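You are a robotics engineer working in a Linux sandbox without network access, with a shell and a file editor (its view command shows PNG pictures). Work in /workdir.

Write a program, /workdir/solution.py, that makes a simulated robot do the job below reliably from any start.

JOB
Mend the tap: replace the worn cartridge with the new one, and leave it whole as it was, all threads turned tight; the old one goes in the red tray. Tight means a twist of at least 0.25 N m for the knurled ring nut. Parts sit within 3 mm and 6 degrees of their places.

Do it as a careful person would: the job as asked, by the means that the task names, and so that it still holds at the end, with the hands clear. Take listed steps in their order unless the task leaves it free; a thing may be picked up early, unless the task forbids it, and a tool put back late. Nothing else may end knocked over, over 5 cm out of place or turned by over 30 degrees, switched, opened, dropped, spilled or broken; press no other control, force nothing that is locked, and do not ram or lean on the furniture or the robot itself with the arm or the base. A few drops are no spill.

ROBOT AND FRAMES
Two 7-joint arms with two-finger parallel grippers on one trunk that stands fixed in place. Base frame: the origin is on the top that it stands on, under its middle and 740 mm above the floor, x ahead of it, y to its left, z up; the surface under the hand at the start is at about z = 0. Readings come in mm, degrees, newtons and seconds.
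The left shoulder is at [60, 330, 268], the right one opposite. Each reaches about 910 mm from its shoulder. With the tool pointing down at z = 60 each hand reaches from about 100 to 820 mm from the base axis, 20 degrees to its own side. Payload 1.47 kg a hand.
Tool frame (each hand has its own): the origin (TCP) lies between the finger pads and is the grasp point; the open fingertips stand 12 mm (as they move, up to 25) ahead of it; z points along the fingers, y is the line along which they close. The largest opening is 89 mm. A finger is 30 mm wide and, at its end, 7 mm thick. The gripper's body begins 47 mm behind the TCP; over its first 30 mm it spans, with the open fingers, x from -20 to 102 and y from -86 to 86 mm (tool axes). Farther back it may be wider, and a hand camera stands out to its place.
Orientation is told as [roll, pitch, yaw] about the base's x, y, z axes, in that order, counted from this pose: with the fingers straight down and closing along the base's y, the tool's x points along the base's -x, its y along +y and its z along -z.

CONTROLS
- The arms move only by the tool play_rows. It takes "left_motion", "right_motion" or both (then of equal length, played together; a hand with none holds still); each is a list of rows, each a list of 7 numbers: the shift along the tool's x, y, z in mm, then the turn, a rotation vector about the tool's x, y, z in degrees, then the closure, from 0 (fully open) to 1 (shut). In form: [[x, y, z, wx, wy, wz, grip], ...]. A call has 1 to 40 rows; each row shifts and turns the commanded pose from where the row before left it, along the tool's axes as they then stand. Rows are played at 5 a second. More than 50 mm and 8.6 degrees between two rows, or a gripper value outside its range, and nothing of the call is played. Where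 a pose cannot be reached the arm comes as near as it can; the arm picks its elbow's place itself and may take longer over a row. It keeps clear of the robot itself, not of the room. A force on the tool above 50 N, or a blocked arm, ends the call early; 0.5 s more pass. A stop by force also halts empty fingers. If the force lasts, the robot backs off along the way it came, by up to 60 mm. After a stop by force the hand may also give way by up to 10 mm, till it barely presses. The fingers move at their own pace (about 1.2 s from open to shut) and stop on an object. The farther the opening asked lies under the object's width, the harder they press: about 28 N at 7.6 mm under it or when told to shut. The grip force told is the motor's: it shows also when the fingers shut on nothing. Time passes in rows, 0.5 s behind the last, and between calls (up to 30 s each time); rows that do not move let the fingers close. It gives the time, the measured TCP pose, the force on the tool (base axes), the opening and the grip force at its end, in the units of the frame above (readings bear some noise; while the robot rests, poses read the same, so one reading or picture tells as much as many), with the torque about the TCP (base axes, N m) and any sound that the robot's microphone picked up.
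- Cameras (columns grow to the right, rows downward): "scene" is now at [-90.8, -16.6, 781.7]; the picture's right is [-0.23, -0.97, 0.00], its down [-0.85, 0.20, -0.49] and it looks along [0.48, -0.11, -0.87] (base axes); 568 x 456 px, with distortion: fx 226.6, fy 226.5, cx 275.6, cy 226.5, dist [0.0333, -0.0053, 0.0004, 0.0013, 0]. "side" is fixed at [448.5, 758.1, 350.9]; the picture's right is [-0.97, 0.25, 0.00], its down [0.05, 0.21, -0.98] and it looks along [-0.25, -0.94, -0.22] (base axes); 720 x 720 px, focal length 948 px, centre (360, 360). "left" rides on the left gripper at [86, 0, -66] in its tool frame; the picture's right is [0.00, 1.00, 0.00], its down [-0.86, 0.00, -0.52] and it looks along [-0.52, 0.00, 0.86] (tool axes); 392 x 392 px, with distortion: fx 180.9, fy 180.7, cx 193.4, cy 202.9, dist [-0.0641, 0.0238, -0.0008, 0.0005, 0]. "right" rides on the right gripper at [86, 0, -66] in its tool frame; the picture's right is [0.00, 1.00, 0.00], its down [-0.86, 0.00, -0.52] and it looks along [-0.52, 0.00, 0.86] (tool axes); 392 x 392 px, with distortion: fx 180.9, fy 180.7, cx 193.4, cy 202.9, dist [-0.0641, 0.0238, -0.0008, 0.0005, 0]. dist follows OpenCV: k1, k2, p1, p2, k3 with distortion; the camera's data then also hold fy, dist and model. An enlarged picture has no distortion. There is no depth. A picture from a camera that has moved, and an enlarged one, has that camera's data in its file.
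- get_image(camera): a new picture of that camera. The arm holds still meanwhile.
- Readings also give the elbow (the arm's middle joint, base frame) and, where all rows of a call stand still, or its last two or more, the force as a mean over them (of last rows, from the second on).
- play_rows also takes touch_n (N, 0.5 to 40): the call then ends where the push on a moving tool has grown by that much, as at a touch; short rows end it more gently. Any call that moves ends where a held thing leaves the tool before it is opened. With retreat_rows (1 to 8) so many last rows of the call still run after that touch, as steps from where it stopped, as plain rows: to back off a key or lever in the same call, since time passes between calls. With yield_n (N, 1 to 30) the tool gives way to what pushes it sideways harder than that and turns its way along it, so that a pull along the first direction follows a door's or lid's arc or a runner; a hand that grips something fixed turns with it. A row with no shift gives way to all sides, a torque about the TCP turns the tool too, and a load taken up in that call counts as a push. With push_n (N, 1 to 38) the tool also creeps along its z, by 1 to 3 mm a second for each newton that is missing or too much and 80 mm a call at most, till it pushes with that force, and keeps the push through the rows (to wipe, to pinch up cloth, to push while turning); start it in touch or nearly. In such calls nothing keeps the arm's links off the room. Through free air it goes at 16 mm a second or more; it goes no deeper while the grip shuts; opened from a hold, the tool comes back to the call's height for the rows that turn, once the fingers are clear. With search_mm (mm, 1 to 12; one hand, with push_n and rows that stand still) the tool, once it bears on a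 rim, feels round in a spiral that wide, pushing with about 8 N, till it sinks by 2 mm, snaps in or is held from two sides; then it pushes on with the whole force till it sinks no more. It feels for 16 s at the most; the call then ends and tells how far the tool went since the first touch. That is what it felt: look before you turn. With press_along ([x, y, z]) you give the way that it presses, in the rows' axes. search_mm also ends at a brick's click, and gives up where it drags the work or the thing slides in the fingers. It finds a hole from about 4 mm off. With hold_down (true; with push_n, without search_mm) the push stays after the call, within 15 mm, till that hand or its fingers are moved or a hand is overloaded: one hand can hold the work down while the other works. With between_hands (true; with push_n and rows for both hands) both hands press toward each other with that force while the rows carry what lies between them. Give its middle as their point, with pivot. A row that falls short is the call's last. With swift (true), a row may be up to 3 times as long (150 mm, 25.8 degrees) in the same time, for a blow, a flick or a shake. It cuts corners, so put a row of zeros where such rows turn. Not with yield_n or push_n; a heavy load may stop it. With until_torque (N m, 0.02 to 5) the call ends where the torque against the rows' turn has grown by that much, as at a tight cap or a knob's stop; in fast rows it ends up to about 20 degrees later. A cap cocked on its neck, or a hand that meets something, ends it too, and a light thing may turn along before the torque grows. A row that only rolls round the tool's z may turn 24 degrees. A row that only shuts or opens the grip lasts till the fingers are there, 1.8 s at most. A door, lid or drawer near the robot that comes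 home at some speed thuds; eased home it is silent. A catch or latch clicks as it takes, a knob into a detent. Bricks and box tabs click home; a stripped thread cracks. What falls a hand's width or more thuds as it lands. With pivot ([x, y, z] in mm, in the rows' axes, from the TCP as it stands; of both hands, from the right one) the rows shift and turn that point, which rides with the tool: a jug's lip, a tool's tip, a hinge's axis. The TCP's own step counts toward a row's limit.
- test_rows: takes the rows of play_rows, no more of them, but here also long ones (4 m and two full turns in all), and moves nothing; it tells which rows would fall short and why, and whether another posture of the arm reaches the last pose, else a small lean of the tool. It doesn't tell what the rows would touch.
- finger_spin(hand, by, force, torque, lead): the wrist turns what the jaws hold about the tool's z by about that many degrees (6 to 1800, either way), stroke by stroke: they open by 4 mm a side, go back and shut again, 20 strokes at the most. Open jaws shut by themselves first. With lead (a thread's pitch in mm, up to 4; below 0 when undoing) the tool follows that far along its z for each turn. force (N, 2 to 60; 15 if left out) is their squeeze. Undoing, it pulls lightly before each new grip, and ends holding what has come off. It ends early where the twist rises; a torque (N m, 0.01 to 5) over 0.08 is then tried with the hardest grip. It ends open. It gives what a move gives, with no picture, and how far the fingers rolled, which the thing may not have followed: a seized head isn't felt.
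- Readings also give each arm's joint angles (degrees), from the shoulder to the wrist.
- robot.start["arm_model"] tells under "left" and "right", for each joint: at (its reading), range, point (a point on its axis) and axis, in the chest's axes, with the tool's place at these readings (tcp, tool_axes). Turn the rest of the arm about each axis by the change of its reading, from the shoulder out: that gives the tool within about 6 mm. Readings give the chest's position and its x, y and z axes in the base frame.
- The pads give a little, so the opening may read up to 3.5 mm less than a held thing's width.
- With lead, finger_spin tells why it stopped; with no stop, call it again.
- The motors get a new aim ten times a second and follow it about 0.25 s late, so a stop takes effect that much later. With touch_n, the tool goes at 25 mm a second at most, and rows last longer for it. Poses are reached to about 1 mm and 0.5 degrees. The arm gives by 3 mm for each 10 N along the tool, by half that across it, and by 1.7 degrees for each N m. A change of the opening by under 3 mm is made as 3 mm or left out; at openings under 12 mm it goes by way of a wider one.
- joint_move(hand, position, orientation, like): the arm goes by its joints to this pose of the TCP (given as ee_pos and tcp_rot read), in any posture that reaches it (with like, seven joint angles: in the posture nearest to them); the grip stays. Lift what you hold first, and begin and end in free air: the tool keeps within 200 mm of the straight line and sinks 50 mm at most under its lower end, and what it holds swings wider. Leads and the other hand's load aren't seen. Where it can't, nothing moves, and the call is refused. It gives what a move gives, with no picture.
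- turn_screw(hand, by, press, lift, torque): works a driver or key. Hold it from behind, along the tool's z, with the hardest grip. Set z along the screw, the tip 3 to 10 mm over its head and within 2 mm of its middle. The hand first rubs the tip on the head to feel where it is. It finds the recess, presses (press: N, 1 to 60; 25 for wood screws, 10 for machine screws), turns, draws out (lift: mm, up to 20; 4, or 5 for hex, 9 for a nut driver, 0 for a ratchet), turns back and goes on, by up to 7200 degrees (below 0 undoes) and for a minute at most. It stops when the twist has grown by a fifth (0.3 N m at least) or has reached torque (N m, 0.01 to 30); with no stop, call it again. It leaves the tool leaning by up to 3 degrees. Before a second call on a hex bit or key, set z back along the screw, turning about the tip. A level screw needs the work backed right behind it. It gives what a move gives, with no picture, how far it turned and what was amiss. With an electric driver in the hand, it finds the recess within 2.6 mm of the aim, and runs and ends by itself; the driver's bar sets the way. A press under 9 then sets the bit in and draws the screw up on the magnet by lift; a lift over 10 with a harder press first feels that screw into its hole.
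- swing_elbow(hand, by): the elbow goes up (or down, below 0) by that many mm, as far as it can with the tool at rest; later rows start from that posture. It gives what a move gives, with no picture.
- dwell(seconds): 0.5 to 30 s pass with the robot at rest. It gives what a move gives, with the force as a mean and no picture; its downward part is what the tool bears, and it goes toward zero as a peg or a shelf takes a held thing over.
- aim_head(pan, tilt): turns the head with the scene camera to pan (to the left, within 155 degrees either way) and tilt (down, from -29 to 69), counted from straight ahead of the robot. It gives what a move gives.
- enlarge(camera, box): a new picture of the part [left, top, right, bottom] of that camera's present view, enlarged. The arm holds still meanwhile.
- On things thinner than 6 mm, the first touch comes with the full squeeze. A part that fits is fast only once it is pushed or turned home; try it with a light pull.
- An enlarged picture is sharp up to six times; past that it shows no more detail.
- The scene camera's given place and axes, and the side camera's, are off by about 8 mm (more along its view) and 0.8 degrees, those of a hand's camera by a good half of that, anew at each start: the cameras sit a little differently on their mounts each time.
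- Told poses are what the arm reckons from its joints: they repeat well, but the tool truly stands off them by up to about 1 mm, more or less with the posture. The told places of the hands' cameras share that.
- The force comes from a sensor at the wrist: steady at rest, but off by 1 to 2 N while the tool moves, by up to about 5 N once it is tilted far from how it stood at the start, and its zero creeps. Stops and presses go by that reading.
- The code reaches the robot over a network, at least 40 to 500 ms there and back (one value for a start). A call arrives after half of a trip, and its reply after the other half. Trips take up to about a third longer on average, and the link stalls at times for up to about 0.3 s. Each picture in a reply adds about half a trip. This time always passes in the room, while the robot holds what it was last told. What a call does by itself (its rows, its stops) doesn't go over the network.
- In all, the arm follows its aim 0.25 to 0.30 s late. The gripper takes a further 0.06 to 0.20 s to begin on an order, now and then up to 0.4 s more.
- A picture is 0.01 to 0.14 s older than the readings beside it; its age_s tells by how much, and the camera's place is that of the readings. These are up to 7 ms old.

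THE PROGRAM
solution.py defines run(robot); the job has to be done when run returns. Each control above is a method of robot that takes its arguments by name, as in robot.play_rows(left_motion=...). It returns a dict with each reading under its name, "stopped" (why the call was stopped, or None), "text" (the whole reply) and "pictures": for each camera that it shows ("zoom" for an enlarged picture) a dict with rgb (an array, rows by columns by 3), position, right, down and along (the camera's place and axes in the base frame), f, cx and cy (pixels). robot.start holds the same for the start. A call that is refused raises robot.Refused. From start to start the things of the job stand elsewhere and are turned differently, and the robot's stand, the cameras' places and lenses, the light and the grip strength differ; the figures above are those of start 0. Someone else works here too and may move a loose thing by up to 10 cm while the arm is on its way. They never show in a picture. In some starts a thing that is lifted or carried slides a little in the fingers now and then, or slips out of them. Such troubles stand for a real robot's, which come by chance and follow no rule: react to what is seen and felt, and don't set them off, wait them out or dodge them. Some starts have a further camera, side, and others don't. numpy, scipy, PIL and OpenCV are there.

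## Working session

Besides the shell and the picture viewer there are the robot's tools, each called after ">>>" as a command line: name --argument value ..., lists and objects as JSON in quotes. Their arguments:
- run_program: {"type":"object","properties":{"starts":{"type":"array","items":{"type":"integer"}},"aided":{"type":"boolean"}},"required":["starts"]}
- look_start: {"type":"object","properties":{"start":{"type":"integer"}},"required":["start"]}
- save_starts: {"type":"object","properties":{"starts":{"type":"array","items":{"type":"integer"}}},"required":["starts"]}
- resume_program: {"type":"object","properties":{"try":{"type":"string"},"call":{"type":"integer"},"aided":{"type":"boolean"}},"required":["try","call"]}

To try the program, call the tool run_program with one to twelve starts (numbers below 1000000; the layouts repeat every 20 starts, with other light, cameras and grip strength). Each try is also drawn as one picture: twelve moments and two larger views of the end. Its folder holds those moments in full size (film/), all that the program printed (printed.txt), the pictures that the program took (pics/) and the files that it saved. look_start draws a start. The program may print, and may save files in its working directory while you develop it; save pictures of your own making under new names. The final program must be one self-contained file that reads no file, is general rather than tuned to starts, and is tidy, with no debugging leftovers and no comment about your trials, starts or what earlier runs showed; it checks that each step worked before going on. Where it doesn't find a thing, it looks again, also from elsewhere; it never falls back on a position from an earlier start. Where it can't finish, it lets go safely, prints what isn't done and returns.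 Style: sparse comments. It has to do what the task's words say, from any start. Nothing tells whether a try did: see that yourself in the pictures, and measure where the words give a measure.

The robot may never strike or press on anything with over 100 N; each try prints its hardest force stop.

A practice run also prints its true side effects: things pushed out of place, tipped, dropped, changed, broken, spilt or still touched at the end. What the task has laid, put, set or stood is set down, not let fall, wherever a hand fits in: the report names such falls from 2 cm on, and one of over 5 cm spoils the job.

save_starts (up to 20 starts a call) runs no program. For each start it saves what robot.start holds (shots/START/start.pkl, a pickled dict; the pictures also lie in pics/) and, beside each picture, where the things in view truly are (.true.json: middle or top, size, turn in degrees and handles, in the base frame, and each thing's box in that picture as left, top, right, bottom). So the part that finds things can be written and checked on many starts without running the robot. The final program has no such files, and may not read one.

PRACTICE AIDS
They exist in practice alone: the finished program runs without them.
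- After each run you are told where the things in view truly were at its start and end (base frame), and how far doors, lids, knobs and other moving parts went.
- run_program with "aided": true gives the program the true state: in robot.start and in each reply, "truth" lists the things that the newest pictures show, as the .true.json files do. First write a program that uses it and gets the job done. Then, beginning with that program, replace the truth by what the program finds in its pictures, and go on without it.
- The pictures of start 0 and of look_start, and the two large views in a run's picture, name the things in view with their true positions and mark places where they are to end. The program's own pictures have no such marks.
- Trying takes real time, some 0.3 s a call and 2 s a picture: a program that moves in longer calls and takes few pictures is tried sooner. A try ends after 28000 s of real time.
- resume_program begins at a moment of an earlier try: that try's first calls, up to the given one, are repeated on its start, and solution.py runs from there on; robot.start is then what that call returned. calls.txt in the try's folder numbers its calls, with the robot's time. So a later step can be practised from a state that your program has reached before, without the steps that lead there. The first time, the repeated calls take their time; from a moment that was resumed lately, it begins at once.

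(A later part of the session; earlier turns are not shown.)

```bash
cd /workdir && cat src/5_search.py; sed -n 1,270p src/6_job.py
```

```text
# Finding a part that has fallen or has been moved

FLOORS = {"table": 0, "wood": BOARD_TOP, "red": TRAY_FLOOR}


class Finder(Bench):

    def overlook(self, point, part, not_from=None):
        """Go to where the camera has a clear view of a place on the bench."""
        options = []
        for height, aside, yaw in itertools.product((200, 290), (0, -200, 200), range(0, 360, 30)):
            place = point * FLAT + height * UP + aside * unit(yaw + 90)
            goal = stance(place, self.arm.easy_yaw(place) + wrap(yaw - self.arm.easy_yaw(place)))
            eye = frame(goal)(EYE)
            room = self.room(np.linspace(eye, point * FLAT + 45 * UP, 30), part)
            alike = not_from is not None and span(eye - not_from) < 110
            awkward = max(0, abs(span(place - self.arm.shoulder) - 385) - 215)
            options.append((goal, 0.1 * height + 0.2 * abs(aside) + 4 * max(0, 30 - room) + 80 * alike + awkward))
        return self.approach(options, 0, part)

    def resting(self, shape, point):
        """The poses in which a part can lie near a point."""
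        floors = set(self.floor(point + 30 * unit(np.arange(0, 360, 45))))
        if shape.handle:
            ways = [(-25 * unit(heading), turned(heading, 7 if roll % 180 else 0, roll))
                    for heading in range(0, 360, 10) for roll in (0, 60, 90, 120, 180, 240, 270, 300)]
        else:
            tilts = (55, 70, 87, 110) if shape is CARTRIDGE else (25, 55, 90, 125, 155)
            lying = [turned(heading, tilt) for heading in range(0, 360, 10) for tilt in tilts]
            ways = [(0, axes) for axes in (turned(), turned(0, 180), *lying)]
        return [shape.laid(point * FLAT + shift + floor * UP, axes) for floor in floors for shift, axes in ways]

    def credit(self, views, part, pose):
        """From 0 to 1: whether the part can lie so, has its own colours and has floor round it."""
        def share(points, image):
            return np.mean([view.sample(image(view), points[None]) for view in views])

        skin, middle, body = pose(part.shape.skin), part.shape.middle(pose), pose(part.shape.body)
        rests = -5 < (skin[:, 2] - self.floor(skin)).min() < 12
        if not (rests and self.room(skin, part) > -8 and self.room(middle[None], part) > 0):
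            return 0
        if part.shape is CARTRIDGE and (share(body, lambda view: view.colour("blue")) > 0.12) != (part is self.new):
            return 0
        points = middle * FLAT + lattice(around(110, 5), around(110, 5), [self.floor(middle)])
        gaps = np.min([solid.gap(points + 15 * UP) for solid in part.shape.solids(pose)], 0)
        alone = share(points[abs(gaps - 16) < 8], lambda view: view.colour(*FLOORS))
        own = share(body, lambda view: view.colour(*part.colours))
        empty = share(body, lambda view: view.bare(*FLOORS))
        return (1 + alone) / 2 * min(1, own / 0.45) * np.clip(1.3 - 3 * empty, 0, 1)

    def identify(self, point, part, centred=False):
        """The part's best pose near a point, judged from two sides, and its score."""
        views = [self.arm.zoom(point + 15 * UP, 85)]
        self.overlook(point, part, not_from=views[0].eye)
        views.append(self.arm.zoom(point + 15 * UP, 85))
        found = fits(views, part.shape, self.resting(part.shape, point), (36, 36, 0), ("xyc", "xyzabc"))
        pose, score = best_of((pose, (score - leaning) * self.credit(views, part, pose))
                              for (pose, score), leaning in zip(found, itertools.cycle((0, 0.06))))
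        middle = part.shape.middle(pose)
        if not centred and score > 0.6 * part.likeness and span(middle - point) > 35:
            return best_of([(pose, score), self.identify(middle * FLAT + point[2] * UP, part, centred=True)])
        return pose, score

    def left_on_tap(self, part):
        """Whether the part sits on its seat or is perched over it."""
        seat, views, headings = self.seat(part), [], range(0, 360, 15)
        for best in self.arm.easy_yaw(seat.origin) + np.array([45, -45]):
            self.approach([(stance(self.tap(240 * UP), yaw), abs(yaw - best)) for yaw in yaws()], 0, part)
            views.append(self.arm.zoom(part.shape.middle(seat) + 15 * UP, 75))
        upright = [seat @ Pose(9 * UP, turned(heading)) for heading in (headings if part is self.lever else [0])]
        askew = [seat @ Pose(21 * UP, turned(heading, tilt)) for heading in headings for tilt in (12, 25, 38)]
        found = fits(views, part.shape, upright, (0, 0, 21), ["zc" if part is self.lever else "z"])
        found += [(pose, score - 0.16) for pose, score in fits(views, part.shape, askew, (9, 9, 21), ["xyzabc"])]
        part.pose = best_of([(None, 0.42), *(item for item in found if item[0].origin[2] > part.seat - 3)])[0]
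        return part.pose is not None

    def search(self, part):
        """Look for a part wherever the bench has not yet been seen bare, nearest to its last place first."""
        hint, part.pose = part.shape.middle(part.pose or self.tap), None
        if span(hint - self.tap.origin) < 70 and self.left_on_tap(part):
            return
        cells = Plan([], 0).points
        floor = self.floor(cells)
        cells = cells + floor[..., None] * UP
        unclear = (cells[..., 0] > 40) & (span(cells - hint) < 450)
        unclear &= self.room((cells * FLAT + 12 * UP)[..., None, :], part) > 0
        point, best = hint, (None, 0.8 * part.likeness)
        for _ in range(45):
            with contextlib.suppress(NoRoom):
                self.overlook(point, part)
                view = self.arm.look()
                for colour, height in FLOORS.items():
                    seen = (view.sample(view.bare(colour), cells) > 0.5) & (span(cells - view.eye) < 450)
                    unclear &= ~seen | (floor != height)
                near = ndimage.binary_opening(unclear, np.ones((5, 5))) & (span(cells - point) < 40)
                if near.sum() > 25:
                    point = cells[near].mean(0)
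                    best = best_of([best, self.identify(point, part)])
            unclear &= span(cells - point) > 25
            solid, wide = (ndimage.uniform_filter(np.float32(unclear), size) for size in (8, 30))
            cost = np.where(solid > 0.8, span(cells - hint) + 400 * wide, np.inf)
            if best[1] > part.likeness or np.isinf(cost.min()):
                break
            point = cells.reshape(-1, 3)[cost.argmin()]
        part.pose = best[0]
        if not part.pose and not self.left_on_tap(part):
            raise GiveUp(f"the {part.name} was not found")


# The job

LEAD, THREAD, STROKE, TIGHT = 1.5, 4, 160, 0.38
PERCHED = 78  # a part whose foot is higher than this is on the tap
LEANS = (0, 22, -22, 40)  # a pitch above 0 lifts the camera


class Job(Finder):

    def grips(self, part):
        """Stances that take a standing part from above, each with a cost."""
        centre, options = part.pose(part.grip * UP), []
        if part is self.lever:
            turns = yaws(part.pose.heading, 180)
            return [(stance(centre, yaw), abs(wrap(yaw - part.pose.heading)) / 6) for yaw in turns]
        for yaw in yaws(part.pose.heading):
            goal, facing = stance(centre, yaw), (part.pose.heading - yaw) % 360
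            strain = abs(wrap(self.tap.heading - facing - self.arm.easy_yaw(self.tap.origin)))
            sightline = np.linspace(frame(goal)(EYE + 60 * UP), centre, 30)
            hidden = not self.on_tap(centre) and self.room(sightline, part) < 10
            askew = abs(facing - part.facing) if part is self.new else 0
            options.append((goal, 100 * (strain > 155) + 40 * hidden + 0.3 * askew))
        return options

    def awkward_grips(self, part):
        """Stances that take a part which has fallen over or stands in a tight place, each with a cost."""
        pose, half, along = part.pose, part.shape.height / 2, bearing(part.pose.axes[:, 2])
        standing, lying = pose.tilt < 45, 45 <= pose.tilt < 135
        if part is self.lever:
            spots = [(62, 0, 23), (75, 0, 23), (45, 0, 23), (0, 0, part.grip if standing else half)]
            choices = [(spot, yaws(pose.heading, 180)) for spot in spots]
            if not lying:
                choices += [(spots[-1], yaws(pose.heading + turn, 180)) for turn in (-40, 40)]
        elif lying:
            heights = (15, 30, 66) if part.shape is CARTRIDGE else (half,)
            choices = [(height * UP, yaws(along, 180)) for height in heights] + [(half * UP, yaws(along + 90, 180))]
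        else:
            choices = [((part.grip if standing else half) * UP, yaws())]
        options = []
        for rank, (spot, turns) in enumerate(choices):
            point = pose(spot) + 8 * (not standing) * UP
            point[2] = max(point[2], self.floor(point) + FINGERTIPS + 2)
            for yaw, pitch in itertools.product(turns, LEANS):
                goal = stance(point + 0.15 * abs(pitch) * UP, yaw, pitch)
                stuck = len(choices) > 1 and not standing and not self.meetings(part, frame(goal).inverse() @ pose)
                askew = standing * (frame(goal).inverse() @ pose).tilt
                options.append((goal, 10 * rank + abs(pitch) + 2 * askew + 100 * stuck))
        return options

    def placing(self, foot, yaw):
        """The stance that brings the held part down on a point, lying or standing as it was taken."""
        axis = self.arm.hold.axes[:, 0 if self.arm.held is self.lever else 2]
        pitch = (45 - math.degrees(math.atan2(axis[0], axis[2]))) % 90 - 45 if abs(axis[1]) < 0.9 else 0
        pose, shape = frame(stance((0, 0, 0), yaw, pitch)) @ self.arm.hold, self.arm.held.shape
        return stance(foot - shape.middle(pose) * FLAT - pose(shape.skin)[:, 2].min() * UP, yaw, pitch)

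    def grasp(self, part, grips):
        arm = self.arm
        for _ in range(3):
            expected = part.pose
            goal = self.approach(grips(part), 60, part)
            if self.on_tap(expected.origin):
                break
            self.confirm(part, 20)
            goal = carried(goal, expected, part.pose)
            if span(part.pose.origin - expected.origin) < 6:
                break
        arm.reach(backed(goal, 60))
        if arm.move(goal, step=15, touch_n=6):
            tips = arm.hand([(0, side * (arm.opening / 2 + 6), 5 - FINGERTIPS) for side in (-1, 1)])
            self.snags += [Solid.post(Pose(tip * FLAT), 8, tip[2]) for tip in tips if not self.on_tap(goal)]
            raise Mishap("the hand met something")
        arm.reach(goal)
        zero = arm.force
        arm.jaws(0)
        arm.held, arm.hold = part, arm.hand.inverse() @ part.pose
        return zero

    def confirm(self, part, reach):
        """Look whether a standing part is where it should be. One view does not tell that of a fallen one."""
        if part.pose.tilt > 5:
            return
        pose = self.sight(part, part.pose, (reach, reach, 0))
        if not pose:
            raise Mishap("it is not where it was")
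        if self.arm is self.left:
            part.pose = pose

    def check_width(self, part):
        if abs(self.arm.width - part.width) > 3:
            raise Mishap("it is not held as it should be")

    def inspect(self, part):
        """Measure where the part sits in the hand."""
        self.check_width(part)
        hand = self.arm.hand
        guess = hand @ self.arm.hold
        view = self.arm.zoom(guess(0.55 * part.shape.height * UP), 48)
        pose = self.sight(part, guess, (4.5, 4.5, 7.5), "xyz", view)
        if pose:
            # One view tells depth poorly, so the height is drawn toward the expected one.
            lower = np.clip(pose.origin[2] - guess.origin[2], 0.2, 1.4)
            pose = self.sight(part, Pose(-lower * UP) @ pose, (3, 3, 0), "xy", view)
        if not pose:
            raise Mishap("it does not sit right in the hand")
        self.arm.hold = hand.inverse() @ pose
        if part is self.new and abs(wrap(self.arm.hold.heading - 180)) < 45:
            self.arm.hold = hand.inverse() @ (find_lug(view, pose) or pose)

    def clear_of_tap(self, part):
        """How far the part is lifted from its seat to be free of the tap."""
        return (117 if part.shape is CARTRIDGE else 160) + 14 - part.seat

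    def find_lug(self, part):
        for height in (170, 300, 240):
            options = [(stance(part.pose.origin - turned(yaw) @ EYE * FLAT + height * UP, yaw), 0) for yaw in yaws()]
            self.approach(options, 0, part)
            self.confirm(part, 25)
            pose = find_lug(self.arm.zoom(part.pose(40 * UP), 30), part.pose)
            if pose:
                part.pose = pose
                return
        raise Mishap("its lug was not seen")

    def take(self, part):
        arm, on_tap = self.arm, self.on_tap(part.pose.origin)
        if part is self.new and not on_tap:
            self.find_lug(part)
        zero = self.grasp(part, self.grips)
        self.check_width(part)
        if on_tap and part is self.nut:
            self.unscrew()
        elif on_tap:
            arm.bear(arm.position[2] + 8, 40, zero)
        height = part.seat + self.clear_of_tap(part) if on_tap else 40
        taken = arm.aim
        try:
            arm.move(raised(taken, height - arm.hold.origin[2] - taken[2]), step=7)
            self.inspect(part)
        except Mishap:
            if not on_tap and arm.width > 3:
                arm.move(taken, step=4, touch_n=3)
            raise

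    def regrip(self, foot, yaw):
        """Let the ring nut go, turn the hand and grip again. Returns the force on the empty hand."""
        arm, goal = self.arm, stance(self.tap((foot + self.nut.grip) * UP), yaw)
        arm.jaws(self.nut.width + 12)
        arm.reach(goal, turn=23)
        zero = arm.force
        arm.jaws(0)
        self.check_width(self.nut)
        arm.hold = Pose(-self.nut.grip * UP)
        return zero

    def unscrew(self):
        arm, easy, foot = self.arm, self.arm.easy_yaw(self.tap.origin), self.nut.pose.origin[2]
        for _ in range(14):
            zero = self.regrip(foot, easy - STROKE / 2)
            foot = min(foot + LEAD * STROKE / 360, self.nut.seat + 6)
            arm.move(self.placing(self.tap(foot * UP), easy + STROKE / 2))
            height = arm.position[2]
            arm.move(raised(arm.aim, 2.5), hold=2)
            if arm.position[2] - height > 1.5 and (arm.force - zero)[2] > -2.2:
                return
            arm.move(raised(arm.aim, -2.5))
        raise Mishap("it does not come off its thread")

    def tighten(self):
        arm, easy, foot = self.arm, self.arm.easy_yaw(self.tap.origin), self.arm.position[2] + self.arm.hold.origin[2]
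        for stroke in range(12):
            if stroke:
                self.regrip(foot, easy + STROKE / 2)
            foot = max(foot - LEAD * STROKE / 360, self.nut.seat)
            arm.move(raised(arm.aim, -1.5))
            if arm.move(self.placing(self.tap((foot - 1.5) * UP), easy - STROKE / 2), turn=6, until_torque=0.25):
                if self.snug():
                    return
        raise Mishap("it does not get tight")

    def snug(self):
        """Turn on a degree at a time until the mean twist is enough."""
        twists = []
        for _ in range(20):
            self.arm.move(self.arm.aim + stance((0, 0, 0), -1), hold=1)
            twists.append(self.arm.read("ft_torque")[2])
            self.arm.rest()
            twists.append(self.arm.read("ft_torque")[2])
            if len(twists) >= 6 and np.mean(twists[-6:]) > TIGHT:
                return True
        return False

    def release(self, part):
        arm = self.arm
        part.pose = arm.hand @ arm.hold
        arm.jaws(arm.width + SLACK if arm.width > 3 else part.opening)
        arm.held, arm.aim = None, arm.measured

    def set_down(self, part, goal, retry):
        """Lower the part until it rests, and let go. False if something seems to be in its way.

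        An early touch on a retry means instead that the part has slid down in the fingers.
        """
        arm = self.arm
        arm.reach(raised(goal, 40), within=1, step=self.pace)
        if not arm.move(raised(goal, -8), step=2.5, touch_n=3) or arm.width < 3:
            raise Mishap("it did not touch down")
        if arm.position[2] > goal[2] + (34 if retry else 16):
            arm.move(raised(goal, 70), step=7)
            return False
        self.release(part)
        middle = part.shape.middle(part.pose)
        part.pose = part.shape.laid(middle * FLAT + self.floor(middle) * UP, part.pose.axes)
        arm.move(backed(arm.aim, 60), step=20)
        self.confirm(part, 10)
        return True

    def spots(self, part):
        """Free places on the table within easy reach, nearest to the tap first."""
        points = lattice(range(140, 600, 25), range(-250, 400, 25), [0])
        points = points[(span(points) > 190) & (span(points - self.left.shoulder) > 240)
                        & (span(points - self.right.shoulder) > 260)]
        for arm in (self.left, self.arm):
            points = points[span(points - arm.shoulder) < 640]
            points = points[[self.arm_room(arm, point + WRIST + 20 * UP) > 15 for point in points]]
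        room = self.room(points[:, None] + np.outer(range(10, 90, 20), UP), part)
        points = points[room >= min(55, np.percentile(room, 93))]
        return points[np.argsort(span(points - self.tap.origin))]

    def parking_cost(self, part, goal):
        """Low near the tap, with room round the part, and turned so that it is easy to take again."""
        pose, easy = frame(goal) @ self.arm.hold, self.left.easy_yaw(goal)
        cost = 0.2 * span(goal[:3] - self.tap.origin) + 3 * max(0, 40 - self.room(pose(part.shape.skin), part))
        if 45 < pose.tilt < 135 and part is not self.lever:
            return cost + 0.2 * abs(wrap(bearing(pose.axes[:, 2]) - easy))
        return cost + (0 if part.facing is None else 0.2 * abs(wrap(pose.heading - part.facing - easy)))

    def park(self, part):
        arm, spots = self.arm, self.spots(part)
        for retry in range(5):
            goals = [self.placing(spot, yaw) for spot in spots[:60] for yaw in arm.easy_yaw(spot) + around(150, 30)]
            goal = self.approach([(goal, self.parking_cost(part, goal)) for goal in goals], 90, part)
            ground = Pose(goal[:3] * FLAT, turned(goal[3]))(lattice(around(25, 5), around(45, 5), [0]))
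            view = arm.look()
            rays = np.linspace(view.eye, ground, 60)
            seen = np.min([solid.gap(rays) for solid in part.shape.solids(arm.hand @ arm.hold)], (0, 1)) > 3
            bare = view.sample(view.colour("table") | (span(view.edges(2.5)) < 0.2), ground[None])[0]
            if bare[seen].sum() >= 0.85 * seen.sum() and self.set_down(part, goal, retry):
                return
            spots = spots[span(spots - goal[:3]) > 60]
        raise NoRoom("there is no free place for it")

    def find_tray(self):
        region = Solid.post(self.tray @ Pose(-UP), 150, 50)
        plans = (Plan(views, 14, self.leaflet) for views in itertools.chain([[self.arm.look()]], self.sweep()))
        tray = next(filter(None, (plan.match(TRAY, range(0, 180, 10), region, 0.6) for plan in plans)), None)
        if not tray:
            raise GiveUp("the tray is gone")
        moved, self.tray = span(tray.origin - self.tray.origin), tray
        return moved

    def scrap(self, part):
        for retry in range(3):
            options = []
            for offset in lattice((-30, 0, 30), (-18, 0, 18), [TRAY_FLOOR]):
                spot = self.tray(offset)
                cost = span(offset) + max(0, 230 - span(spot * [1, -1, 1] - SHOULDER))
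                options += [(self.placing(spot, yaw), cost) for yaw in self.arm.easy_yaw(spot) + around(150, 30)]
```

```bash
cd /workdir && sed -n 271,545p src/6_job.py
```

```text
            goal = self.approach(options, 110, part)
            if self.find_tray() < 10 and self.set_down(part, goal, retry):
                return
        raise Mishap("it cannot be set down in the tray")

    def mount(self, part):
        arm, seat, lift = self.arm, self.seat(part), self.clear_of_tap(part)
        best = self.arm.easy_yaw(seat.origin) + STROKE / 2 if part is self.nut else seat.heading - arm.hold.heading
        choices = [best] if part is self.nut else yaws(best, 15 if part.facing is None else 360)
        options = [(self.placing(seat.origin, yaw), 5 * abs(wrap(yaw - best))) for yaw in choices]
        yaw = self.approach(options, lift + 15, part)[3]
        self.inspect(part)
        if part.facing is not None:
            yaw += wrap(seat.heading - arm.hold.heading - yaw)
        goal = self.placing(seat.origin, yaw)
        if part is self.nut:
            goal = raised(goal, THREAD)
        arm.reach(raised(goal, lift - 5), within=0.4)
        zero, arm.sounds = arm.force, ""
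        arm.move(goal, step=3, touch_n=3)
        arm.bear(goal[2], {self.nut: 5, self.new: 28}.get(part, 16), zero)
        if arm.position[2] > goal[2] + 6:
            arm.move(raised(goal, lift), step=7)
            raise Mishap("it does not go on")
        arm.relax()
        if part is self.nut:
            self.tighten()
        self.release(part)
        part.pose = seat
        if part is not self.nut:
            self.press(part)
        arm.move(raised(arm.aim, 205 - arm.aim[2]), step=20)
        self.check_seat(part)

    def press(self, part):
        """Press a part home with the fingertips."""
        arm = self.arm
        goal = stance(self.tap((part.seat + part.shape.height + FINGERTIPS) * UP), arm.aim[3])
        arm.reach(raised(goal, 12))
        arm.jaws(part.tips)
        zero = arm.force
        arm.move(raised(goal, -4), step=2, touch_n=3)
        if "snap" not in arm.sounds:
            arm.bear(goal[2] - 4, 24 if part is self.new else 40, zero)
        proud = arm.position[2] - goal[2]
        arm.move(raised(arm.measured, 10), step=10)
        arm.jaws(part.opening)
        if proud > 2 or not (proud > -2 if part is self.new else "snap" in arm.sounds):
            raise Mishap("it is not home")

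    def check_seat(self, part):
        seat = self.seat(part)
        if part is self.new:
            options = [(stance(self.tap(205 * UP), yaw), abs(wrap(yaw - seat.heading - 180))) for yaw in yaws()]
            self.approach(options, 0, part)
        view = self.arm.zoom(seat(0.6 * part.shape.height * UP), 45)
        pose = self.sight(part, seat, (3, 3, 0), "xy", view)
        if pose and part is self.new:
            pose = find_lug(view, pose)
        if not pose or span(pose.origin - seat.origin) > 2.5 or abs(wrap(pose.heading - seat.heading)) > 4.5:
            raise Mishap("it does not sit right")

    def free_hand(self):
        """Let go of what is still held, where it rests or else on the table, and raise the hand."""
        arm, part = self.arm, self.arm.held
        arm.aim = arm.measured
        arm.rest(8)
        if part and arm.width > 3 and not arm.move(raised(arm.aim, -8), step=2, touch_n=3):
            self.park(part)
        elif part:
            self.release(part)
        if arm is self.left:
            arm.move(raised(arm.aim, max(0, 205 - arm.aim[2])), step=20)

    def free_hands(self):
        for arm in (self.arm, self.other):
            if arm is self.arm or arm.held:
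                self.use(arm)
                self.free_hand()
        for arm in (self.right, self.left):
            if arm.twisted:
                self.use(arm)
                point = np.array([190.0, 0.0, 300.0])
                if not self.travel(stance(point, arm.easy_yaw(point))):
                    self.stow(arm)
                arm.untwist(point)
        self.stow(self.right)
        self.arm = self.left

    def meetings(self, part, hold):
        """Stances of both hands in which the other one takes a part so held from its top, best first."""
        pairs, side = [], self.other.sign
        meeting = (290, 10 * side, CEILING) + max(0, 1.5 * (self.right.wall + 485)) * FLAT
        boxes = [Solid(BASE, *box) for box in hand_boxes(girth(part.shape, hold))]
        body = np.vstack([hull(part.opening), hull(part.width)])
        for turn in range(0, 360, 180 if part is self.lever else 15):
            grip = Pose(part.grip * UP, turned(turn))
            taker = hold @ grip
            gap = min(box.gap(taker(body)).min() for box in boxes)
            for pitch in around(45, 15):
                take = stance(meeting, 180 * side, pitch, 90 * side)
                giver = frame(take) @ taker.inverse()
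                if gap > 3 and abs(giver.axes[2, 0]) < 0.82 and giver.tilt < 115:
                    roll, tilt, yaw = Rotation.from_matrix(giver.axes).as_euler("xyz", degrees=True)
                    easy = self.arm.easy_yaw(giver.origin)
                    cost = 10 * max(0, 15 - gap) + abs(pitch) + abs(tilt) + giver.tilt + 0.3 * abs(wrap(yaw - easy))
                    pairs.append((cost, stance(giver.origin, easy + wrap(yaw - easy), tilt, roll), take, grip))
        return [pair[1:] for pair in sorted(pairs, key=lambda pair: pair[0])]

    def hand_over(self, part):
        """Pass a fallen part to the other hand, so that this one holds it from its top."""
        giver, taker = self.arm, self.other
        for give, take, grip in self.meetings(part, giver.hold)[:8]:
            if self.hand_room(backed(give, 40), part) > 20 and self.travel(give, [backed(give, 40)]):
                giver.reach(give)
                self.arm, taker.opening = taker, part.opening
                upright = stance(backed(take, 320)[:3] + (80, 0, 0), take[3])
                if self.travel(upright) and self.travel(backed(take, 90), [take]):
                    break
                self.arm = giver
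        else:
            raise NoRoom("it cannot be passed to the other hand")
        if not taker.move(take, step=10, touch_n=6):
            taker.reach(take)
            taker.jaws(0)
        if abs(taker.width - part.width) > 3:
            taker.jaws(part.opening)
            taker.move(backed(take, 90), step=15)
            raise Mishap("the other hand did not get it")
        taker.held, taker.hold, giver.held = part, grip.inverse(), None
        giver.jaws(giver.width + 20)
        giver.move(backed(give, 40), step=15)
        taker.move(backed(take, 90), step=15)
        self.stow(giver)

    def is_handy(self, part):
        """Whether the part stands where the left hand can take it from above."""
        foot = part.pose.origin
        near = self.on_tap(foot) if foot[2] > PERCHED else 200 < span(foot - self.left.shoulder) < 650
        return near and part.pose.tilt < 5 and max(self.hand_room(goal, part) for goal, _ in self.grips(part)) > 3

    def drags(self, part):
        """Shifts that free a part, each with stances over it from which the shut fingertips can draw it so."""
        skin = part.pose(part.shape.skin)
        tops = part.pose(np.outer((15, 47) if part.shape is CARTRIDGE else 12, UP)) * FLAT + skin[:, 2].max() * UP
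        shadow = skin * FLAT + (skin[:, 2].min() + 5) * UP
        shifts = np.vstack([length * unit(np.arange(0, 360, 20)) for length in (50, 25)])
        rooms = np.minimum([self.room(shadow + share * shifts[:, None], part) for share in (0.2, 0.5, 1)], 25)
        ahead = np.minimum(part.pose.origin[0] + shifts[:, 0], 170)
        merits = rooms.sum(0) + 4 * rooms.min(0) + rooms[-1] + 2 * ahead
        goals = [raised(backed(stance(top, yaw, pitch), FINGERTIPS), 4 + abs(pitch) / 5)
                 for top, yaw, pitch in itertools.product(tops, yaws(), LEANS)]
        goals = [goal for goal in goals if self.in_reach(goal) and self.hand_room(goal, part) > 3]
        for shift in shifts[np.argsort(-merits)[:12]]:
            yield shift, [(goal, abs(goal[4]) + 0.3 * abs(unit(goal[3] + 90) @ shift)) for goal in goals
                          if all(self.hand_room(goal + stance(share * shift, 0), part) > 3 for share in (0.5, 1))]

    def drag(self, part):
        arm = self.arm
        arm.jaws(0)
        for shift, options in self.drags(part):
            with contextlib.suppress(NoRoom):
                goal = self.approach(options, 60, part, then=shift)
                break
        else:
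            raise NoRoom("it cannot be drawn out")
        if not arm.move(goal, step=5, touch_n=4):
            arm.move(raised(goal, -25), step=2.5, touch_n=4)
        arm.move(arm.aim + stance(shift, 0), step=4, push_n=7, press_along=list(TOOL @ -arm.hand.axes[2]))
        arm.aim = arm.measured
        arm.move(raised(arm.aim, 5))
        arm.move(backed(arm.aim, 60), step=15)
        part.pose = Pose(shift) @ part.pose

    def pick_up(self, part):
        self.grasp(part, self.awkward_grips)
        if self.arm.width < 4:
            raise Mishap("the hand missed it")
        self.arm.move(raised(self.arm.aim, 70) if part.pose.origin[2] > PERCHED else backed(self.arm.aim, 50), step=7)

    def retrieve(self, part):
        """Get a part out of an awkward place; if it lies flat on its side or its top, turn it upright."""
        for means, arm in itertools.product((self.pick_up, self.drag), (self.left, self.right)):
            self.use(arm)
            with contextlib.suppress(NoRoom):
                means(part)
                break
        else:
            raise NoRoom("no hand can get at it")
        flat = min(abs(part.pose.tilt - 90), 180 - part.pose.tilt) < 12
        if arm.held and flat and self.meetings(part, arm.hold):
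            self.hand_over(part)

    def recover(self, part):
        for _ in range(6):
            self.free_hands()
            self.search(part)
            if span(part.pose.origin - self.tray.origin) < 150:
                self.find_tray()
            if self.is_handy(part):
                return
            self.retrieve(part)
        raise Mishap("it does not stand")

    def transfer(self, part, finish):
        for attempt in range(8):
            try:
                if attempt or not part.pose:
                    self.recover(part)
                self.take(part)
                self.snags = []
                return finish(part)
            except Mishap as trouble:
                print(f"{part.name}: {trouble}")
                if isinstance(trouble, NoRoom) and part is self.worn and self.is_scrapped():
                    return self.free_hands()
        raise GiveUp(f"the {part.name} could not be handled")

    def is_scrapped(self):
        part = self.worn
        return part.pose and part not in (self.left.held, self.right.held) and self.in_tray(part.pose(20 * UP))

    def check_scrap(self):
        part = self.worn
        self.overlook(part.pose.origin, part)
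        self.find_tray()
        self.overlook(part.pose.origin, part)
        if not self.sight(part, part.pose, (10, 10, 0)):
            self.search(part)
        if not self.is_scrapped():
            part.pose = None
            self.transfer(part, self.scrap)

    def steps(self):
        return [("take the lever off", self.lever, self.park),
                ("take the dome off", self.dome, self.park),
                ("unscrew the ring nut", self.nut, self.park),
                ("put the worn cartridge in the tray", self.worn, self.scrap),
                ("fit the new cartridge", self.new, self.mount),
                ("tighten the ring nut", self.nut, self.mount),
                ("snap the dome on", self.dome, self.mount),
                ("snap the lever on", self.lever, self.mount)]

    def withdraw(self):
        """Leave both hands empty and high over the bench."""
        if self.left.held or self.right.held:
                self.free_hands()
        for self.arm in (self.left, self.right):
            arm = self.arm
                arm.aim = arm.measured
                if arm.held:
                    arm.move(raised(arm.aim, -arm.aim[2]), step=5, touch_n=3)
                    self.release(arm.held)
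                arm.move(raised(arm.aim, max(0, 300 - arm.aim[2])))


def run(robot):
    job = Job(robot)
    steps = job.steps()
    try:
        job.survey()
        while steps:
            job.transfer(*steps[0][1:])
            steps.pop(0)
        job.check_scrap()
    except Exception as trouble:
        undone = ", ".join(step[0] for step in steps) or "check that the worn cartridge is in the tray"
        print(f"Stopped: {trouble}. Not done: {undone}.")
    job.withdraw()
```

```bash
cd /workdir && ls -d runs/* 2>/dev/null | tail -5; ls | head -40; cat lg; cat sm; cat dev/mkres.py; cat dev/trace.py; cat dev/drop.py
```

```text
runs/051_start222
runs/051_start228
runs/051_start230
runs/052_start228
runs/053_start190
dev
lg
lm.py
mk
mont.py
pics
runs
shots
show.py
sm
solution.py
src
start0
#!/bin/sh
# lg run [from] [count]
grep -v "test_rows\|^  File\|^    [~^]\|play_rows R\|swing_elbow R" runs/$1/log.txt | cut -c1-${W:-210} | tail -n +${2:-13} | head -${3:-200}
#!/bin/sh
# sm prefix: troubles in a batch
for d in runs/$1*; do n=$(grep -c "" $d/log.txt); echo "== $d $n"; grep "^!!\|leant\|EXC\|fall short as\|out of reach" $d/log.txt | grep -v test_rows | cut -c1-150 | head -${2:-8}; done
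# mkres.py RUN CALL PART FIRST_STEP [only]: harness that resumes a try with the layout known
import sys,pickle,re,numpy as np
run,call,part,first=sys.argv[1],int(sys.argv[2]),sys.argv[3],int(sys.argv[4])
L=pickle.load(open(f'/workdir/runs/{run}/log.pkl','rb')); r=[x for x in L if x['n']<=call and x['error'].any()][-1]; T=r['T']
txt=open(f'/workdir/runs/{run}/log.txt').read(); lf=[float(v) for v in re.findall(r'leaflet \[(.*?)\]',txt)[-1].split()]
out=f'''
def survey(s):
    s.tap=Pose({r['tap'][0].tolist()},turned({r['tap'][1]})); s.tray=Pose({T['red tray']['centre'][:2]+[0]},turned({T['red tray']['yaw']}))
    s.leaflet=Solid(Pose({lf},turned({T['leaflet']['yaw']+90},27)),(0,-225,-100),(200,225,305))
    s.right.wall=s.tap.origin[1]-SIDE_WALL
    s.left.error=np.array({r['error'].tolist()}); s.left.green=np.array({r['green'].tolist()}); s.left.look()
    TRUTH.update({T!r})
    for p in s.parts:
        p.pose=true_pose(p.name) or s.seat(p)
        if p.pose.origin[2]>70: p.pose=s.seat(p)
        else: p.pose=Pose(p.pose.origin*FLAT,p.pose.axes)
    s.recover(s.{part})
Job.survey=survey
_steps=Job.steps
Job.steps=lambda s:_steps(s)[{first}:{first+1 if len(sys.argv)>5 else 8}]
Job.check_scrap=lambda s:None
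'''
open('/workdir/dev/res.py','w').write(out)


# ---- development tracing ----
import pickle, builtins, traceback, time, zlib
np.set_printoptions(precision=1, suppress=True, linewidth=200)
LOG, TRUTH, JOB, VERBOSE = [], {}, [], False
NAMES = {"lever": "mixer lever", "dome": "chrome dome", "ring nut": "knurled ring nut", "worn cartridge": "worn cartridge", "new cartridge": "new cartridge"}
def say(*a):
    open("log.txt", "a").write(" ".join(map(str, a)) + "\n")
def print(*a):
    say("!!", *a); builtins.print(*a)
def true_pose(name):
    t = TRUTH.get(NAMES.get(name, name))
    if not t: return None
    off = {"lever": 33.5, "new cartridge": 1.5, "worn cartridge": 1.5}.get(name, 0)
    return Pose(np.array([*t["centre"][:2], t["foot_top_z"][0]]) - off * unit(t["yaw"] - 90), turned(t["yaw"] - 90))
def versus(name, pose):
    t = true_pose(name)
    if t is None or pose is None: return ""
    T = TRUTH[NAMES.get(name, name)]
    if T["tilt"] > 8: return f"TILTED {T['centre']} {T['tilt']} yaw {T['yaw']} z {T['foot_top_z']}"
    return f"err {pose.origin - t.origin}" + (f" {wrap(pose.heading - t.heading):.1f}deg" if name in ("lever", "new cartridge") else "") + (f" tilt {T['tilt']}" if T["tilt"] > 1 else "")
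class Spy:
    def __init__(s, robot): s.robot, s.start, s.Refused, s.n = robot, robot.start, robot.Refused, 0; s.note(robot.start)
    def note(s, r):
        t = r.get("truth") or []
        if isinstance(t, dict): t = t.get("things", [])
        TRUTH.update({x["name"]: x for x in t})
    def __getattr__(s, name):
        def call(**kw):
            if HOOK: HOOK[0](s, name, kw)
            r = getattr(s.robot, name)(**kw); s.n += 1
            if r.get("pictures"): s.note(r)
            extra = [l for l in r["text"].split("\n") if not l.startswith(("t:", "left_", "right_", "chest", "head", "every row", "left j", "right j"))]
            if VERBOSE and "right_elbow" in r and JOB and JOB[0].arm is JOB[0].right and name != "test_rows": say(f"   #{s.n} {name} R {r['right_ee_pos']} {r['right_tcp_rot']} elbow {r['right_elbow']} w {r['right_gripper_width']} F {r['right_contact_force']} Lq {r['left_joint angles']} Le {r['left_elbow']}")
            if "right_elbow" in r and JOB and name == "play_rows" and "right_motion" in kw: ELB.append(r["right_elbow"][1] - JOB[0].right.wall)
            if STACK and STACK[-1] == "snug": TW.append(round(r["left_ft_torque"][2], 2))
            if name == "test_rows": extra = [l[:130] for l in extra]
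            extra = [l for l in extra if not l.startswith(("stops so far", "hardest press")) and "joints allow" not in l and "asked" not in l and name != "swing_elbow" and name not in ("get_image", "enlarge")]
            if extra: say(f"   #{s.n} {name}", [e[:230] for e in extra])
            for p in (r.get("pictures") or {}).values():
                LOG.append({"tag": "/".join(STACK[-3:]), "n": s.n, "pic": p, "T": dict(TRUTH), "error": JOB[0].arm.error, "green": JOB[0].arm.green, "aim": JOB[0].arm.measured, "tap": JOB[0].tap and (JOB[0].tap.origin, JOB[0].tap.heading), "kind": name})
            return r
        return call
STACK, HOOK, SCORES, TW, ELB = [], [], [], [], []
_fit = fit
def fit(*a, **k):
    r = _fit(*a, **k); SCORES.append(round(float(r[1]), 2)); return r
_fits = fits
def fits(*a, **k):
    r = _fits(*a, **k)
    if len(a[4]) > 1: SCORES.append([round(float(max(s for _, s in r[i::2])), 2) for i in (0, 1)])
    return r
def state():
    a = JOB[0].arm
    return f"#{a.robot.n} t={a.reply['t']:.0f} at {a.side[0]} {a.measured} F={a.force} w={a.width}"
def traced(cls, name, after=None, quiet=False):
    inner = getattr(cls, name)
    def outer(self, *a, **k):
        part = next((x for x in a if isinstance(x, Part)), None)
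        STACK.append(name + (":" + part.name.split()[0] if part and len(STACK) < 2 else "")); t0 = time.time(); del SCORES[:]
        try:
            r = inner(self, *a, **k)
            if not quiet: say("  " * (len(STACK) - 1) + name, part.name if part else "", after(self, r, part, a) if after else state(), f"[{time.time() - t0:.0f}s]" if time.time() - t0 > 15 else "")
            return r
        except Exception as e:
            if not getattr(e, "told", 0) and not isinstance(e, (Mishap, GiveUp)): say("!!EXC", traceback.format_exc())
            if not getattr(e, "told", 0): say("  " * (len(STACK) - 1) + name, "RAISED", repr(e), state(), SCORES); e.told = 1
            raise
        finally: STACK.pop()
    setattr(cls, name, outer)
def flat_err(pose, name, shift=0):
    t = TRUTH.get(name)
    return None if not (pose and t) else (pose(np.array([shift, 0, 0])) - t["centre"])[:2]
traced(Bench, "lay_out", lambda s, r, p, a: f"views {len(a[0])} tap {s.tap and (s.tap.origin, round(s.tap.heading))} {flat_err(s.tap, 'chrome dome')} tray {s.tray and s.tray.origin} {flat_err(s.tray, 'red tray')} leaflet {s.leaflet and s.leaflet.pose.origin} new {s.new.pose and s.new.pose.origin} {flat_err(s.new.pose, 'new cartridge')}")
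traced(Bench, "calibrate", lambda s, r, p, a: f"error {s.arm.error} tap {s.tap.origin} {s.tap.heading:.1f} {flat_err(s.tap, 'chrome dome')}")
traced(Bench, "sight", lambda s, r, p, a: f"{SCORES} {r and r.origin} {r and round(r.heading, 1)} {versus(p.name, r)}")
traced(Bench, "approach", lambda s, r, p, a: f"{r} strain {r[3] - s.arm.easy_yaw(r):.0f} room {s.hand_room(r, p):.0f} q {s.arm.read('joint angles')}")
traced(Bench, "stow", lambda s, r, p, a: f"{a[0].side} {a[0].measured} q {a[0].read('joint angles')} left {s.left.measured} q {s.left.read('joint angles')} right {s.right.measured} q {s.right.read('joint angles')} w {s.right.width}")
traced(Arm, "untwist", lambda s, r, p, a: f"{s.side} {s.measured} q {s.read('joint angles')}")
traced(Arm, "bear", lambda s, r, p, a: f"to {a[0]:.1f} dF {s.force - a[2]} {state()}")
traced(Job, "inspect", lambda s, r, p, a: f"hold {s.arm.hold.origin} {s.arm.hold.heading:.1f} {versus(p.name, s.arm.hand @ s.arm.hold)}")
traced(Job, "find_lug", lambda s, r, p, a: versus(p.name, p.pose))
traced(Job, "find_tray", lambda s, r, p, a: f"moved {r:.0f} {flat_err(s.tray, 'red tray')}")
traced(Job, "snug", lambda s, r, p, a: f"{r} T {TW} {state()}")
traced(Finder, "identify", lambda s, r, p, a: f"at {a[0]} {SCORES} -> {r[1]:.2f} " + (f"{(p.shape.middle(r[0]), round(r[0].tilt), round(bearing(r[0].axes[:, 2])))} {versus(p.name, r[0])}" if r[1] > 0.33 else ""))
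traced(Finder, "left_on_tap", lambda s, r, p, a: f"{r} {SCORES} {r and p.pose.origin} {TRUTH.get(NAMES[p.name])}")
traced(Finder, "search", lambda s, r, p, a: f"{TRUTH.get(NAMES[p.name])}")
for n in ("transfer", "drag", "retrieve", "hand_over", "free_hands", "check_scrap", "grasp", "regrip", "release", "press", "check_seat", "recover", "survey"): traced(Job, n)
for n in ("take", "park", "scrap", "mount"): traced(Job, n, quiet=True)
_init = Job.__init__
def init(self, robot): JOB.append(self); _init(self, robot)
Job.__init__ = init
_run = run
def run(robot):
    try: _run(Spy(robot))
    except Exception: say("!!EXC", traceback.format_exc())
    finally: say("elbow gaps", [round(min(ELB[i:i + 4] + [999])) for i in range(0, len(ELB), 4)]); open("log.pkl", "wb").write(pickle.dumps(LOG))

# test: let a carried part go at a random moment, as a slip would
RNG, DROP = [], {"left": None, "count": 0}
def dropper(spy, name, kw):
    if name != "play_rows" or not JOB: return
    if not RNG: RNG.append(np.random.default_rng(zlib.crc32(np.round(spy.start["left_ee_pos"], 1).tobytes()) + SEED))
    job = JOB[0]; arm = job.left; rng = RNG[0]
    if "left_motion" not in kw or not arm.held or any(s.split(":")[0] in ("unscrew", "tighten", "regrip", "bear", "recover", "snug") for s in STACK) or arm.opening > 0 or "until_torque" in kw:
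        return
    rows = kw["left_motion"]
    if DROP.get("step") is not STEP[0]:
        DROP["step"] = STEP[0]; DROP["left"] = rng.uniform(5, 380) if rng.random() < CHANCE else None
    if DROP["left"] is None or max(abs(r[5]) for r in rows) > 7.5 and max(np.linalg.norm(r[:3]) for r in rows) < 1: return
    for k, row in enumerate(rows):
        DROP["left"] -= np.linalg.norm(row[:3]) * (np.linalg.norm(row[:3]) > 1.9)
        if DROP["left"] < 0:
            DROP["left"] = None; DROP["count"] += 1
            g = 1 - (arm.width + 9) / WIDEST
            r = spy.robot.play_rows(left_motion=rows[:k + 1] + [[0, 0, 0, 0, 0, 0, g], [0, 0, 0, 0, 0, 0, g], [0, 0, 0, 0, 0, 0, g], [0, 0, 0, 0, 0, 0, 1]], **{a: b for a, b in kw.items() if a != "left_motion"})
            spy.n += 1; arm.reply = {**arm.reply, **r}; arm.aim = arm.measured
            say("#### DROP", arm.held.name, "/".join(STACK), state())
            raise Mishap("the held thing left the tool")
HOOK.append(dropper)
STEP, SEED, CHANCE = [None], 2, 0.25
_transfer = Job.transfer
def transfer(self, *a):
    STEP[0] = object(); return _transfer(self, *a)
Job.transfer = transfer
```

```bash
cd /workdir && grep -n "stow\|untwist\|^!!\|DROP\|hand_over" runs/051_start228/log.txt | cut -c1-330 | head -24; echo; grep -n "stow\|untwist\|^!!\|DROP\|hand_over" runs/051_start190/log.txt | cut -c1-330 | head -16
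```

```text
10:  stow  right [ 470.4 -259.5  330.2  -40.     0.    -0.2] q [  24.   -12.4  -12.6  112.9   -2.9   79.4 -127.8] left [270.4 250.1 250.  157.4   0.1   0.3] q [ 11.8 -53.3   6.3 153.9   5.4  79.2  -8. ] right [ 470.4 -259.5  330.2  -40.     0.    -0.2] q [  24.   -12.4  -12.6  112.9   -2.9   79.4 -127.8] w 0.0 
31:#### DROP dome transfer:dome/park:dome/approach #96 t=125 at l [305.8 222.4 200.8 163.2  -0.1  -0.2] F=[0.2 0.  0.2] w=0.0
33:!! dome: the held thing left the tool
35:      stow  right [ 470.4 -259.5  330.2  -40.     0.    -0.2] q [  24.   -12.4  -12.6  112.9   -2.9   79.4 -127.8] left [305.9 222.5 205.5 163.2   0.   -0.2] q [ 34.5 -41.3  -9.6 155.2  -7.1  65.9  13.4] right [ 470.4 -259.5  330.2  -40.     0.    -0.2] q [  24.   -12.4  -12.6  112.9   -2.9   79.4 -127.8] w 0.0 
62:      hand_over RAISED Mishap("the wall blocked the elbow's way") #204 t=304 at r [ 408.6 -146.2  328.9 -179.8   20.9  -42. ] F=[-0.3 -0.6 -0.5] w=70.7 []
63:!! dome: the wall blocked the elbow's way
64:      stow  right [ 469.1 -259.9  329.8  -40.2    0.1    0.4] q [  37.   -14.   -24.   113.6   -5.5   79.1 -125.1] left [366.6  86.  329.1 179.8 -43.5  90.4] q [ 22.3 -21.2 -21.  153.5  86.7  83.1  -0.1] right [ 469.1 -259.9  329.8  -40.2    0.1    0.4] q [  37.   -14.   -24.   113.6   -5.5   79.1 -125.1] w 70.7 [22s]
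67:      stow  right [ 469.1 -259.8  329.8  -40.2    0.1    0.4] q [  37.   -14.   -24.   113.6   -5.5   79.1 -125.1] left [490.4  74.8 205.2 149.4  -0.2   0. ] q [ 38.5   7.2  -8.2 112.2   1.2  60.9  -0.8] right [ 469.1 -259.8  329.8  -40.2    0.1    0.4] q [  37.   -14.   -24.   113.6   -5.5   79.1 -125.1] w 70.7 
76:      hand_over RAISED Mishap("the wall blocked the elbow's way") #302 t=421 at r [ 423.1 -186.4  330.4 -180.1   12.8  -26.5] F=[ 0.3 -0.6  0.3] w=70.7 []
77:!! dome: the wall blocked the elbow's way
78:      stow  right [ 470.1 -260.2  330.5  -40.2   -0.1    0. ] q [  43.3  -14.4  -29.4  113.1   -7.2   79.5 -123.9] left [365.5  86.6 329.  179.4 -41.5  90.6] q [ 22.2 -21.1 -21.1 153.6  86.4  83.5  -2.2] right [ 470.1 -260.2  330.5  -40.2   -0.1    0. ] q [  43.3  -14.4  -29.4  113.1   -7.2   79.5 -123.9] w 70.7 [19s]
81:      stow  right [ 470.1 -260.3  330.6  -40.2   -0.1    0. ] q [  43.2  -14.4  -29.4  113.1   -7.2   79.5 -123.9] left [491.   75.4 205.5 149.6  -0.3  -0.3] q [ 38.5   7.3  -8.2 111.9   0.8  61.2  -0.4] right [ 470.1 -260.3  330.6  -40.2   -0.1    0. ] q [  43.2  -14.4  -29.4  113.1   -7.2   79.5 -123.9] w 70.7 
90:      hand_over RAISED Mishap("the wall blocked the elbow's way") #396 t=528 at r [ 426.9 -200.1  330.4 -180.4   10.6  -21.3] F=[ 0.8 -0.3  0.1] w=70.7 []
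91:!! dome: the wall blocked the elbow's way
92:      stow  right [ 471.  -260.2  330.   -40.    -0.1    0. ] q [  48.3  -15.   -33.7  112.9   -8.5   79.7 -122.9] left [366.4  86.2 329.7 180.3 -43.7  89.9] q [ 22.  -21.7 -20.6 153.6  86.6  82.6   0.5] right [ 471.  -260.2  330.   -40.    -0.1    0. ] q [  48.3  -15.   -33.7  112.9   -8.5   79.7 -122.9] w 70.7 [21s]
95:      stow  right [ 471.  -260.2  330.   -40.    -0.1    0. ] q [  48.3  -15.   -33.6  112.9   -8.5   79.7 -122.9] left [489.9  99.9 205.4  91.9   0.3  -0.1] q [ 36.6   4.6  -8.7 115.5   1.1  59.8 -60.7] right [ 471.  -260.2  330.   -40.    -0.1    0. ] q [  48.3  -15.   -33.6  112.9   -8.5   79.7 -122.9] w 70.7 
104:      hand_over RAISED Mishap("the wall blocked the elbow's way") #496 t=647 at r [ 432.5 -214.2  330.6 -180.1    7.9  -15.6] F=[ 0.7 -0.6  0. ] w=70.7 []
105:!! dome: the wall blocked the elbow's way
106:      stow  right [ 470.  -259.6  329.6  -40.1    0.     0.2] q [  51.5  -15.9  -36.2  113.3   -9.4   79.6 -121.9] left [365.5  85.4 329.7 179.9 -41.   89.9] q [ 21.9 -21.5 -20.4 153.5  86.4  83.   -2.2] right [ 470.  -259.6  329.6  -40.1    0.     0.2] q [  51.5  -15.9  -36.2  113.3   -9.4   79.6 -121.9] w 70.7 [20s]
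109:      stow  right [ 470.  -259.6  329.6  -40.1    0.     0.2] q [  51.4  -15.9  -36.1  113.3   -9.4   79.6 -121.9] left [489.9  74.8 204.7 149.4  -0.2  -0.2] q [ 37.7   7.1  -7.2 112.3   0.7  60.8  -0.4] right [ 470.  -259.6  329.6  -40.1    0.     0.2] q [  51.4  -15.9  -36.1  113.3   -9.4   79.6 -121.9] w 70.7 
118:      hand_over RAISED Mishap("the wall blocked the elbow's way") #594 t=760 at r [ 431.7 -212.9  329.3 -180.1    5.5  -15.8] F=[ 0.1 -0.9 -0.3] w=70.7 []
119:!! dome: the wall blocked the elbow's way
120:      stow  right [ 470.1 -260.4  330.   -40.     0.1    0. ] q [  51.3  -15.6  -36.2  113.    -9.2   79.9 -122.2] left [365.6  85.2 330.3 180.5 -54.   89.8] q [ 19.9 -21.8 -18.4 153.8  87.1  83.1  10.9] right [ 470.1 -260.4  330.   -40.     0.1    0. ] q [  51.3  -15.6  -36.2  113.    -9.2   79.9 -122.2] w 70.7 [20s]
123:      stow  right [ 470.1 -260.4  330.   -40.     0.1    0. ] q [  51.3  -15.6  -36.1  113.    -9.2   79.9 -122.2] left [490.   75.2 204.4 149.6   0.2   0.3] q [ 37.3   6.9  -7.1 112.8   1.3  60.2  -0.8] right [ 470.1 -260.4  330.   -40.     0.1    0. ] q [  51.3  -15.6  -36.1  113.    -9.2   79.9 -122.2] w 70.7 

10:  stow  right [ 470.2 -304.6  330.6  -40.1    0.3    0. ] q [  22.6  -13.7  -16.8  113.8   -3.8   79.6 -132.9] left [219.7 201.  249.6 139.    0.   -0.1] q [ 24.  -59.1  10.4 155.9   8.9  82.8 -12.7] right [ 470.2 -304.6  330.6  -40.1    0.3    0. ] q [  22.6  -13.7  -16.8  113.8   -3.8   79.6 -132.9] w 0.0 
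32:#### DROP dome transfer:dome/park:dome #95 t=151 at l [315.  324.6  92.3 239.1   0.1   0.1] F=[-0.7  0.1  0.3] w=0.0
34:!! dome: the held thing left the tool
36:      stow  right [ 470.2 -304.4  330.6  -40.1    0.2    0. ] q [  22.6  -13.7  -16.8  113.8   -3.8   79.6 -132.9] left [313.9 324.2 205.1 239.1   0.1   0.2] q [ -5.  -44.8   5.6 157.4   4.2  67.1  56.5] right [ 470.2 -304.4  330.6  -40.1    0.2    0. ] q [  22.6  -13.7  -16.8  113.8   -3.8   79.6 -132.9] w 0.0 
77:#### DROP worn cartridge transfer:worn/scrap:worn/approach #238 t=418 at l [204.3 143.8 197.2 135.6   0.   -0.1] F=[-0.1  0.3 -0.1] w=0.0
79:!! worn cartridge: the held thing left the tool
81:      stow  right [ 470.2 -304.4  330.6  -40.1    0.2    0. ] q [  22.6  -13.7  -16.8  113.8   -3.8   79.6 -132.9] left [204.7 144.1 205.3 135.6   0.    0. ] q [ 36.3 -50.8  13.6 159.5  11.1  70.9  -3.1] right [ 470.2 -304.4  330.6  -40.1    0.2    0. ] q [  22.6  -13.7  -16.8  113.8   -3.8   79.6 -132.9] w 0.0 
101:      stow  left [289.3 400.2 330.5 180.   -0.2  -0.1] q [  3.1 -48.7 -12.1 137.9  -9.2  90.4  -5. ] left [289.3 400.2 330.5 180.   -0.2  -0.1] q [  3.1 -48.7 -12.1 137.9  -9.2  90.4  -5. ] right [ 470.2 -304.4  330.6  -40.1    0.2    0. ] q [  22.6  -13.7  -16.8  113.8   -3.8   79.6 -132.9] w 0.0 
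103:      stow  right [ 470.2 -304.5  330.6  -40.1    0.2    0. ] q [  22.6  -13.7  -16.7  113.8   -3.8   79.6 -133. ] left [289.3 400.2 330.5 180.   -0.2  -0.1] q [  3.1 -48.7 -12.1 137.9  -9.2  90.4  -5. ] right [ 470.2 -304.5  330.6  -40.1    0.2    0. ] q [  22.6  -13.7  -16.7  113.8   -3.8   79.6 -133. ] w 0.0 
107:      stow  right [ 470.2 -304.4  330.6  -40.1    0.2    0. ] q [  22.6  -13.7  -16.7  113.8   -3.8   79.6 -132.9] left [271.9 101.5 205.1 195.    0.1   0.1] q [ 20.7 -33.3  24.  148.5  14.4  63.   49.5] right [ 470.2 -304.4  330.6  -40.1    0.2    0. ] q [  22.6  -13.7  -16.7  113.8   -3.8   79.6 -132.9] w 0.0 
122:      stow  right [ 470.2 -304.4  330.6  -40.1    0.2    0. ] q [  22.6  -13.7  -16.7  113.8   -3.8   79.6 -133. ] left [ 372.3 -108.8  205.5  125.8   -1.7   -0.2] q [ 53.3  15.4   1.5 100.8  -0.6  65.5   0.8] right [ 470.2 -304.4  330.6  -40.1    0.2    0. ] q [  22.6  -13.7  -16.7  113.8   -3.8   79.6 -133. ] w 0.0 
130:        stow  left [291.2 400.8 329.7 179.9   0.    0. ] q [  9.4 -49.7 -15.9 137.8 -12.1  90.8  -1.3] left [291.2 400.8 329.7 179.9   0.    0. ] q [  9.4 -49.7 -15.9 137.8 -12.1  90.8  -1.3] right [ 290.1  -98.9  329.6 -180.    -0.3  -89.9] q [ 13.1 -41.3 -15.6 167.9  82.6  82.7 -37. ] w 21.6 
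131:      hand_over worn cartridge #423 t=722 at r [ 290.1  -98.9  329.6 -180.    -0.3  -89.9] F=[ 1.5 -2.   0.8] w=21.6 [59s]
136:      stow  right [ 469.3 -304.9  330.5  -40.4    0.     0.2] q [  33.4  -15.3  -26.   114.2   -6.6   79.5 -130.2] left [291.2 400.8 329.7 179.9   0.    0. ] q [  9.4 -49.7 -15.9 137.8 -12.1  90.8  -1.3] right [ 469.3 -304.9  330.5  -40.4    0.     0.2] q [  33.4  -15.3  -26.   114.2   -6.6   79.5 -130.2] w 34.4 
183:#### DROP ring nut transfer:ring/mount:ring/approach #585 t=969 at l [256.8 178.3 213.  165.5   0.    0. ] F=[-1.3  0.1  0.1] w=0.0
185:!! ring nut: the held thing left the tool
```

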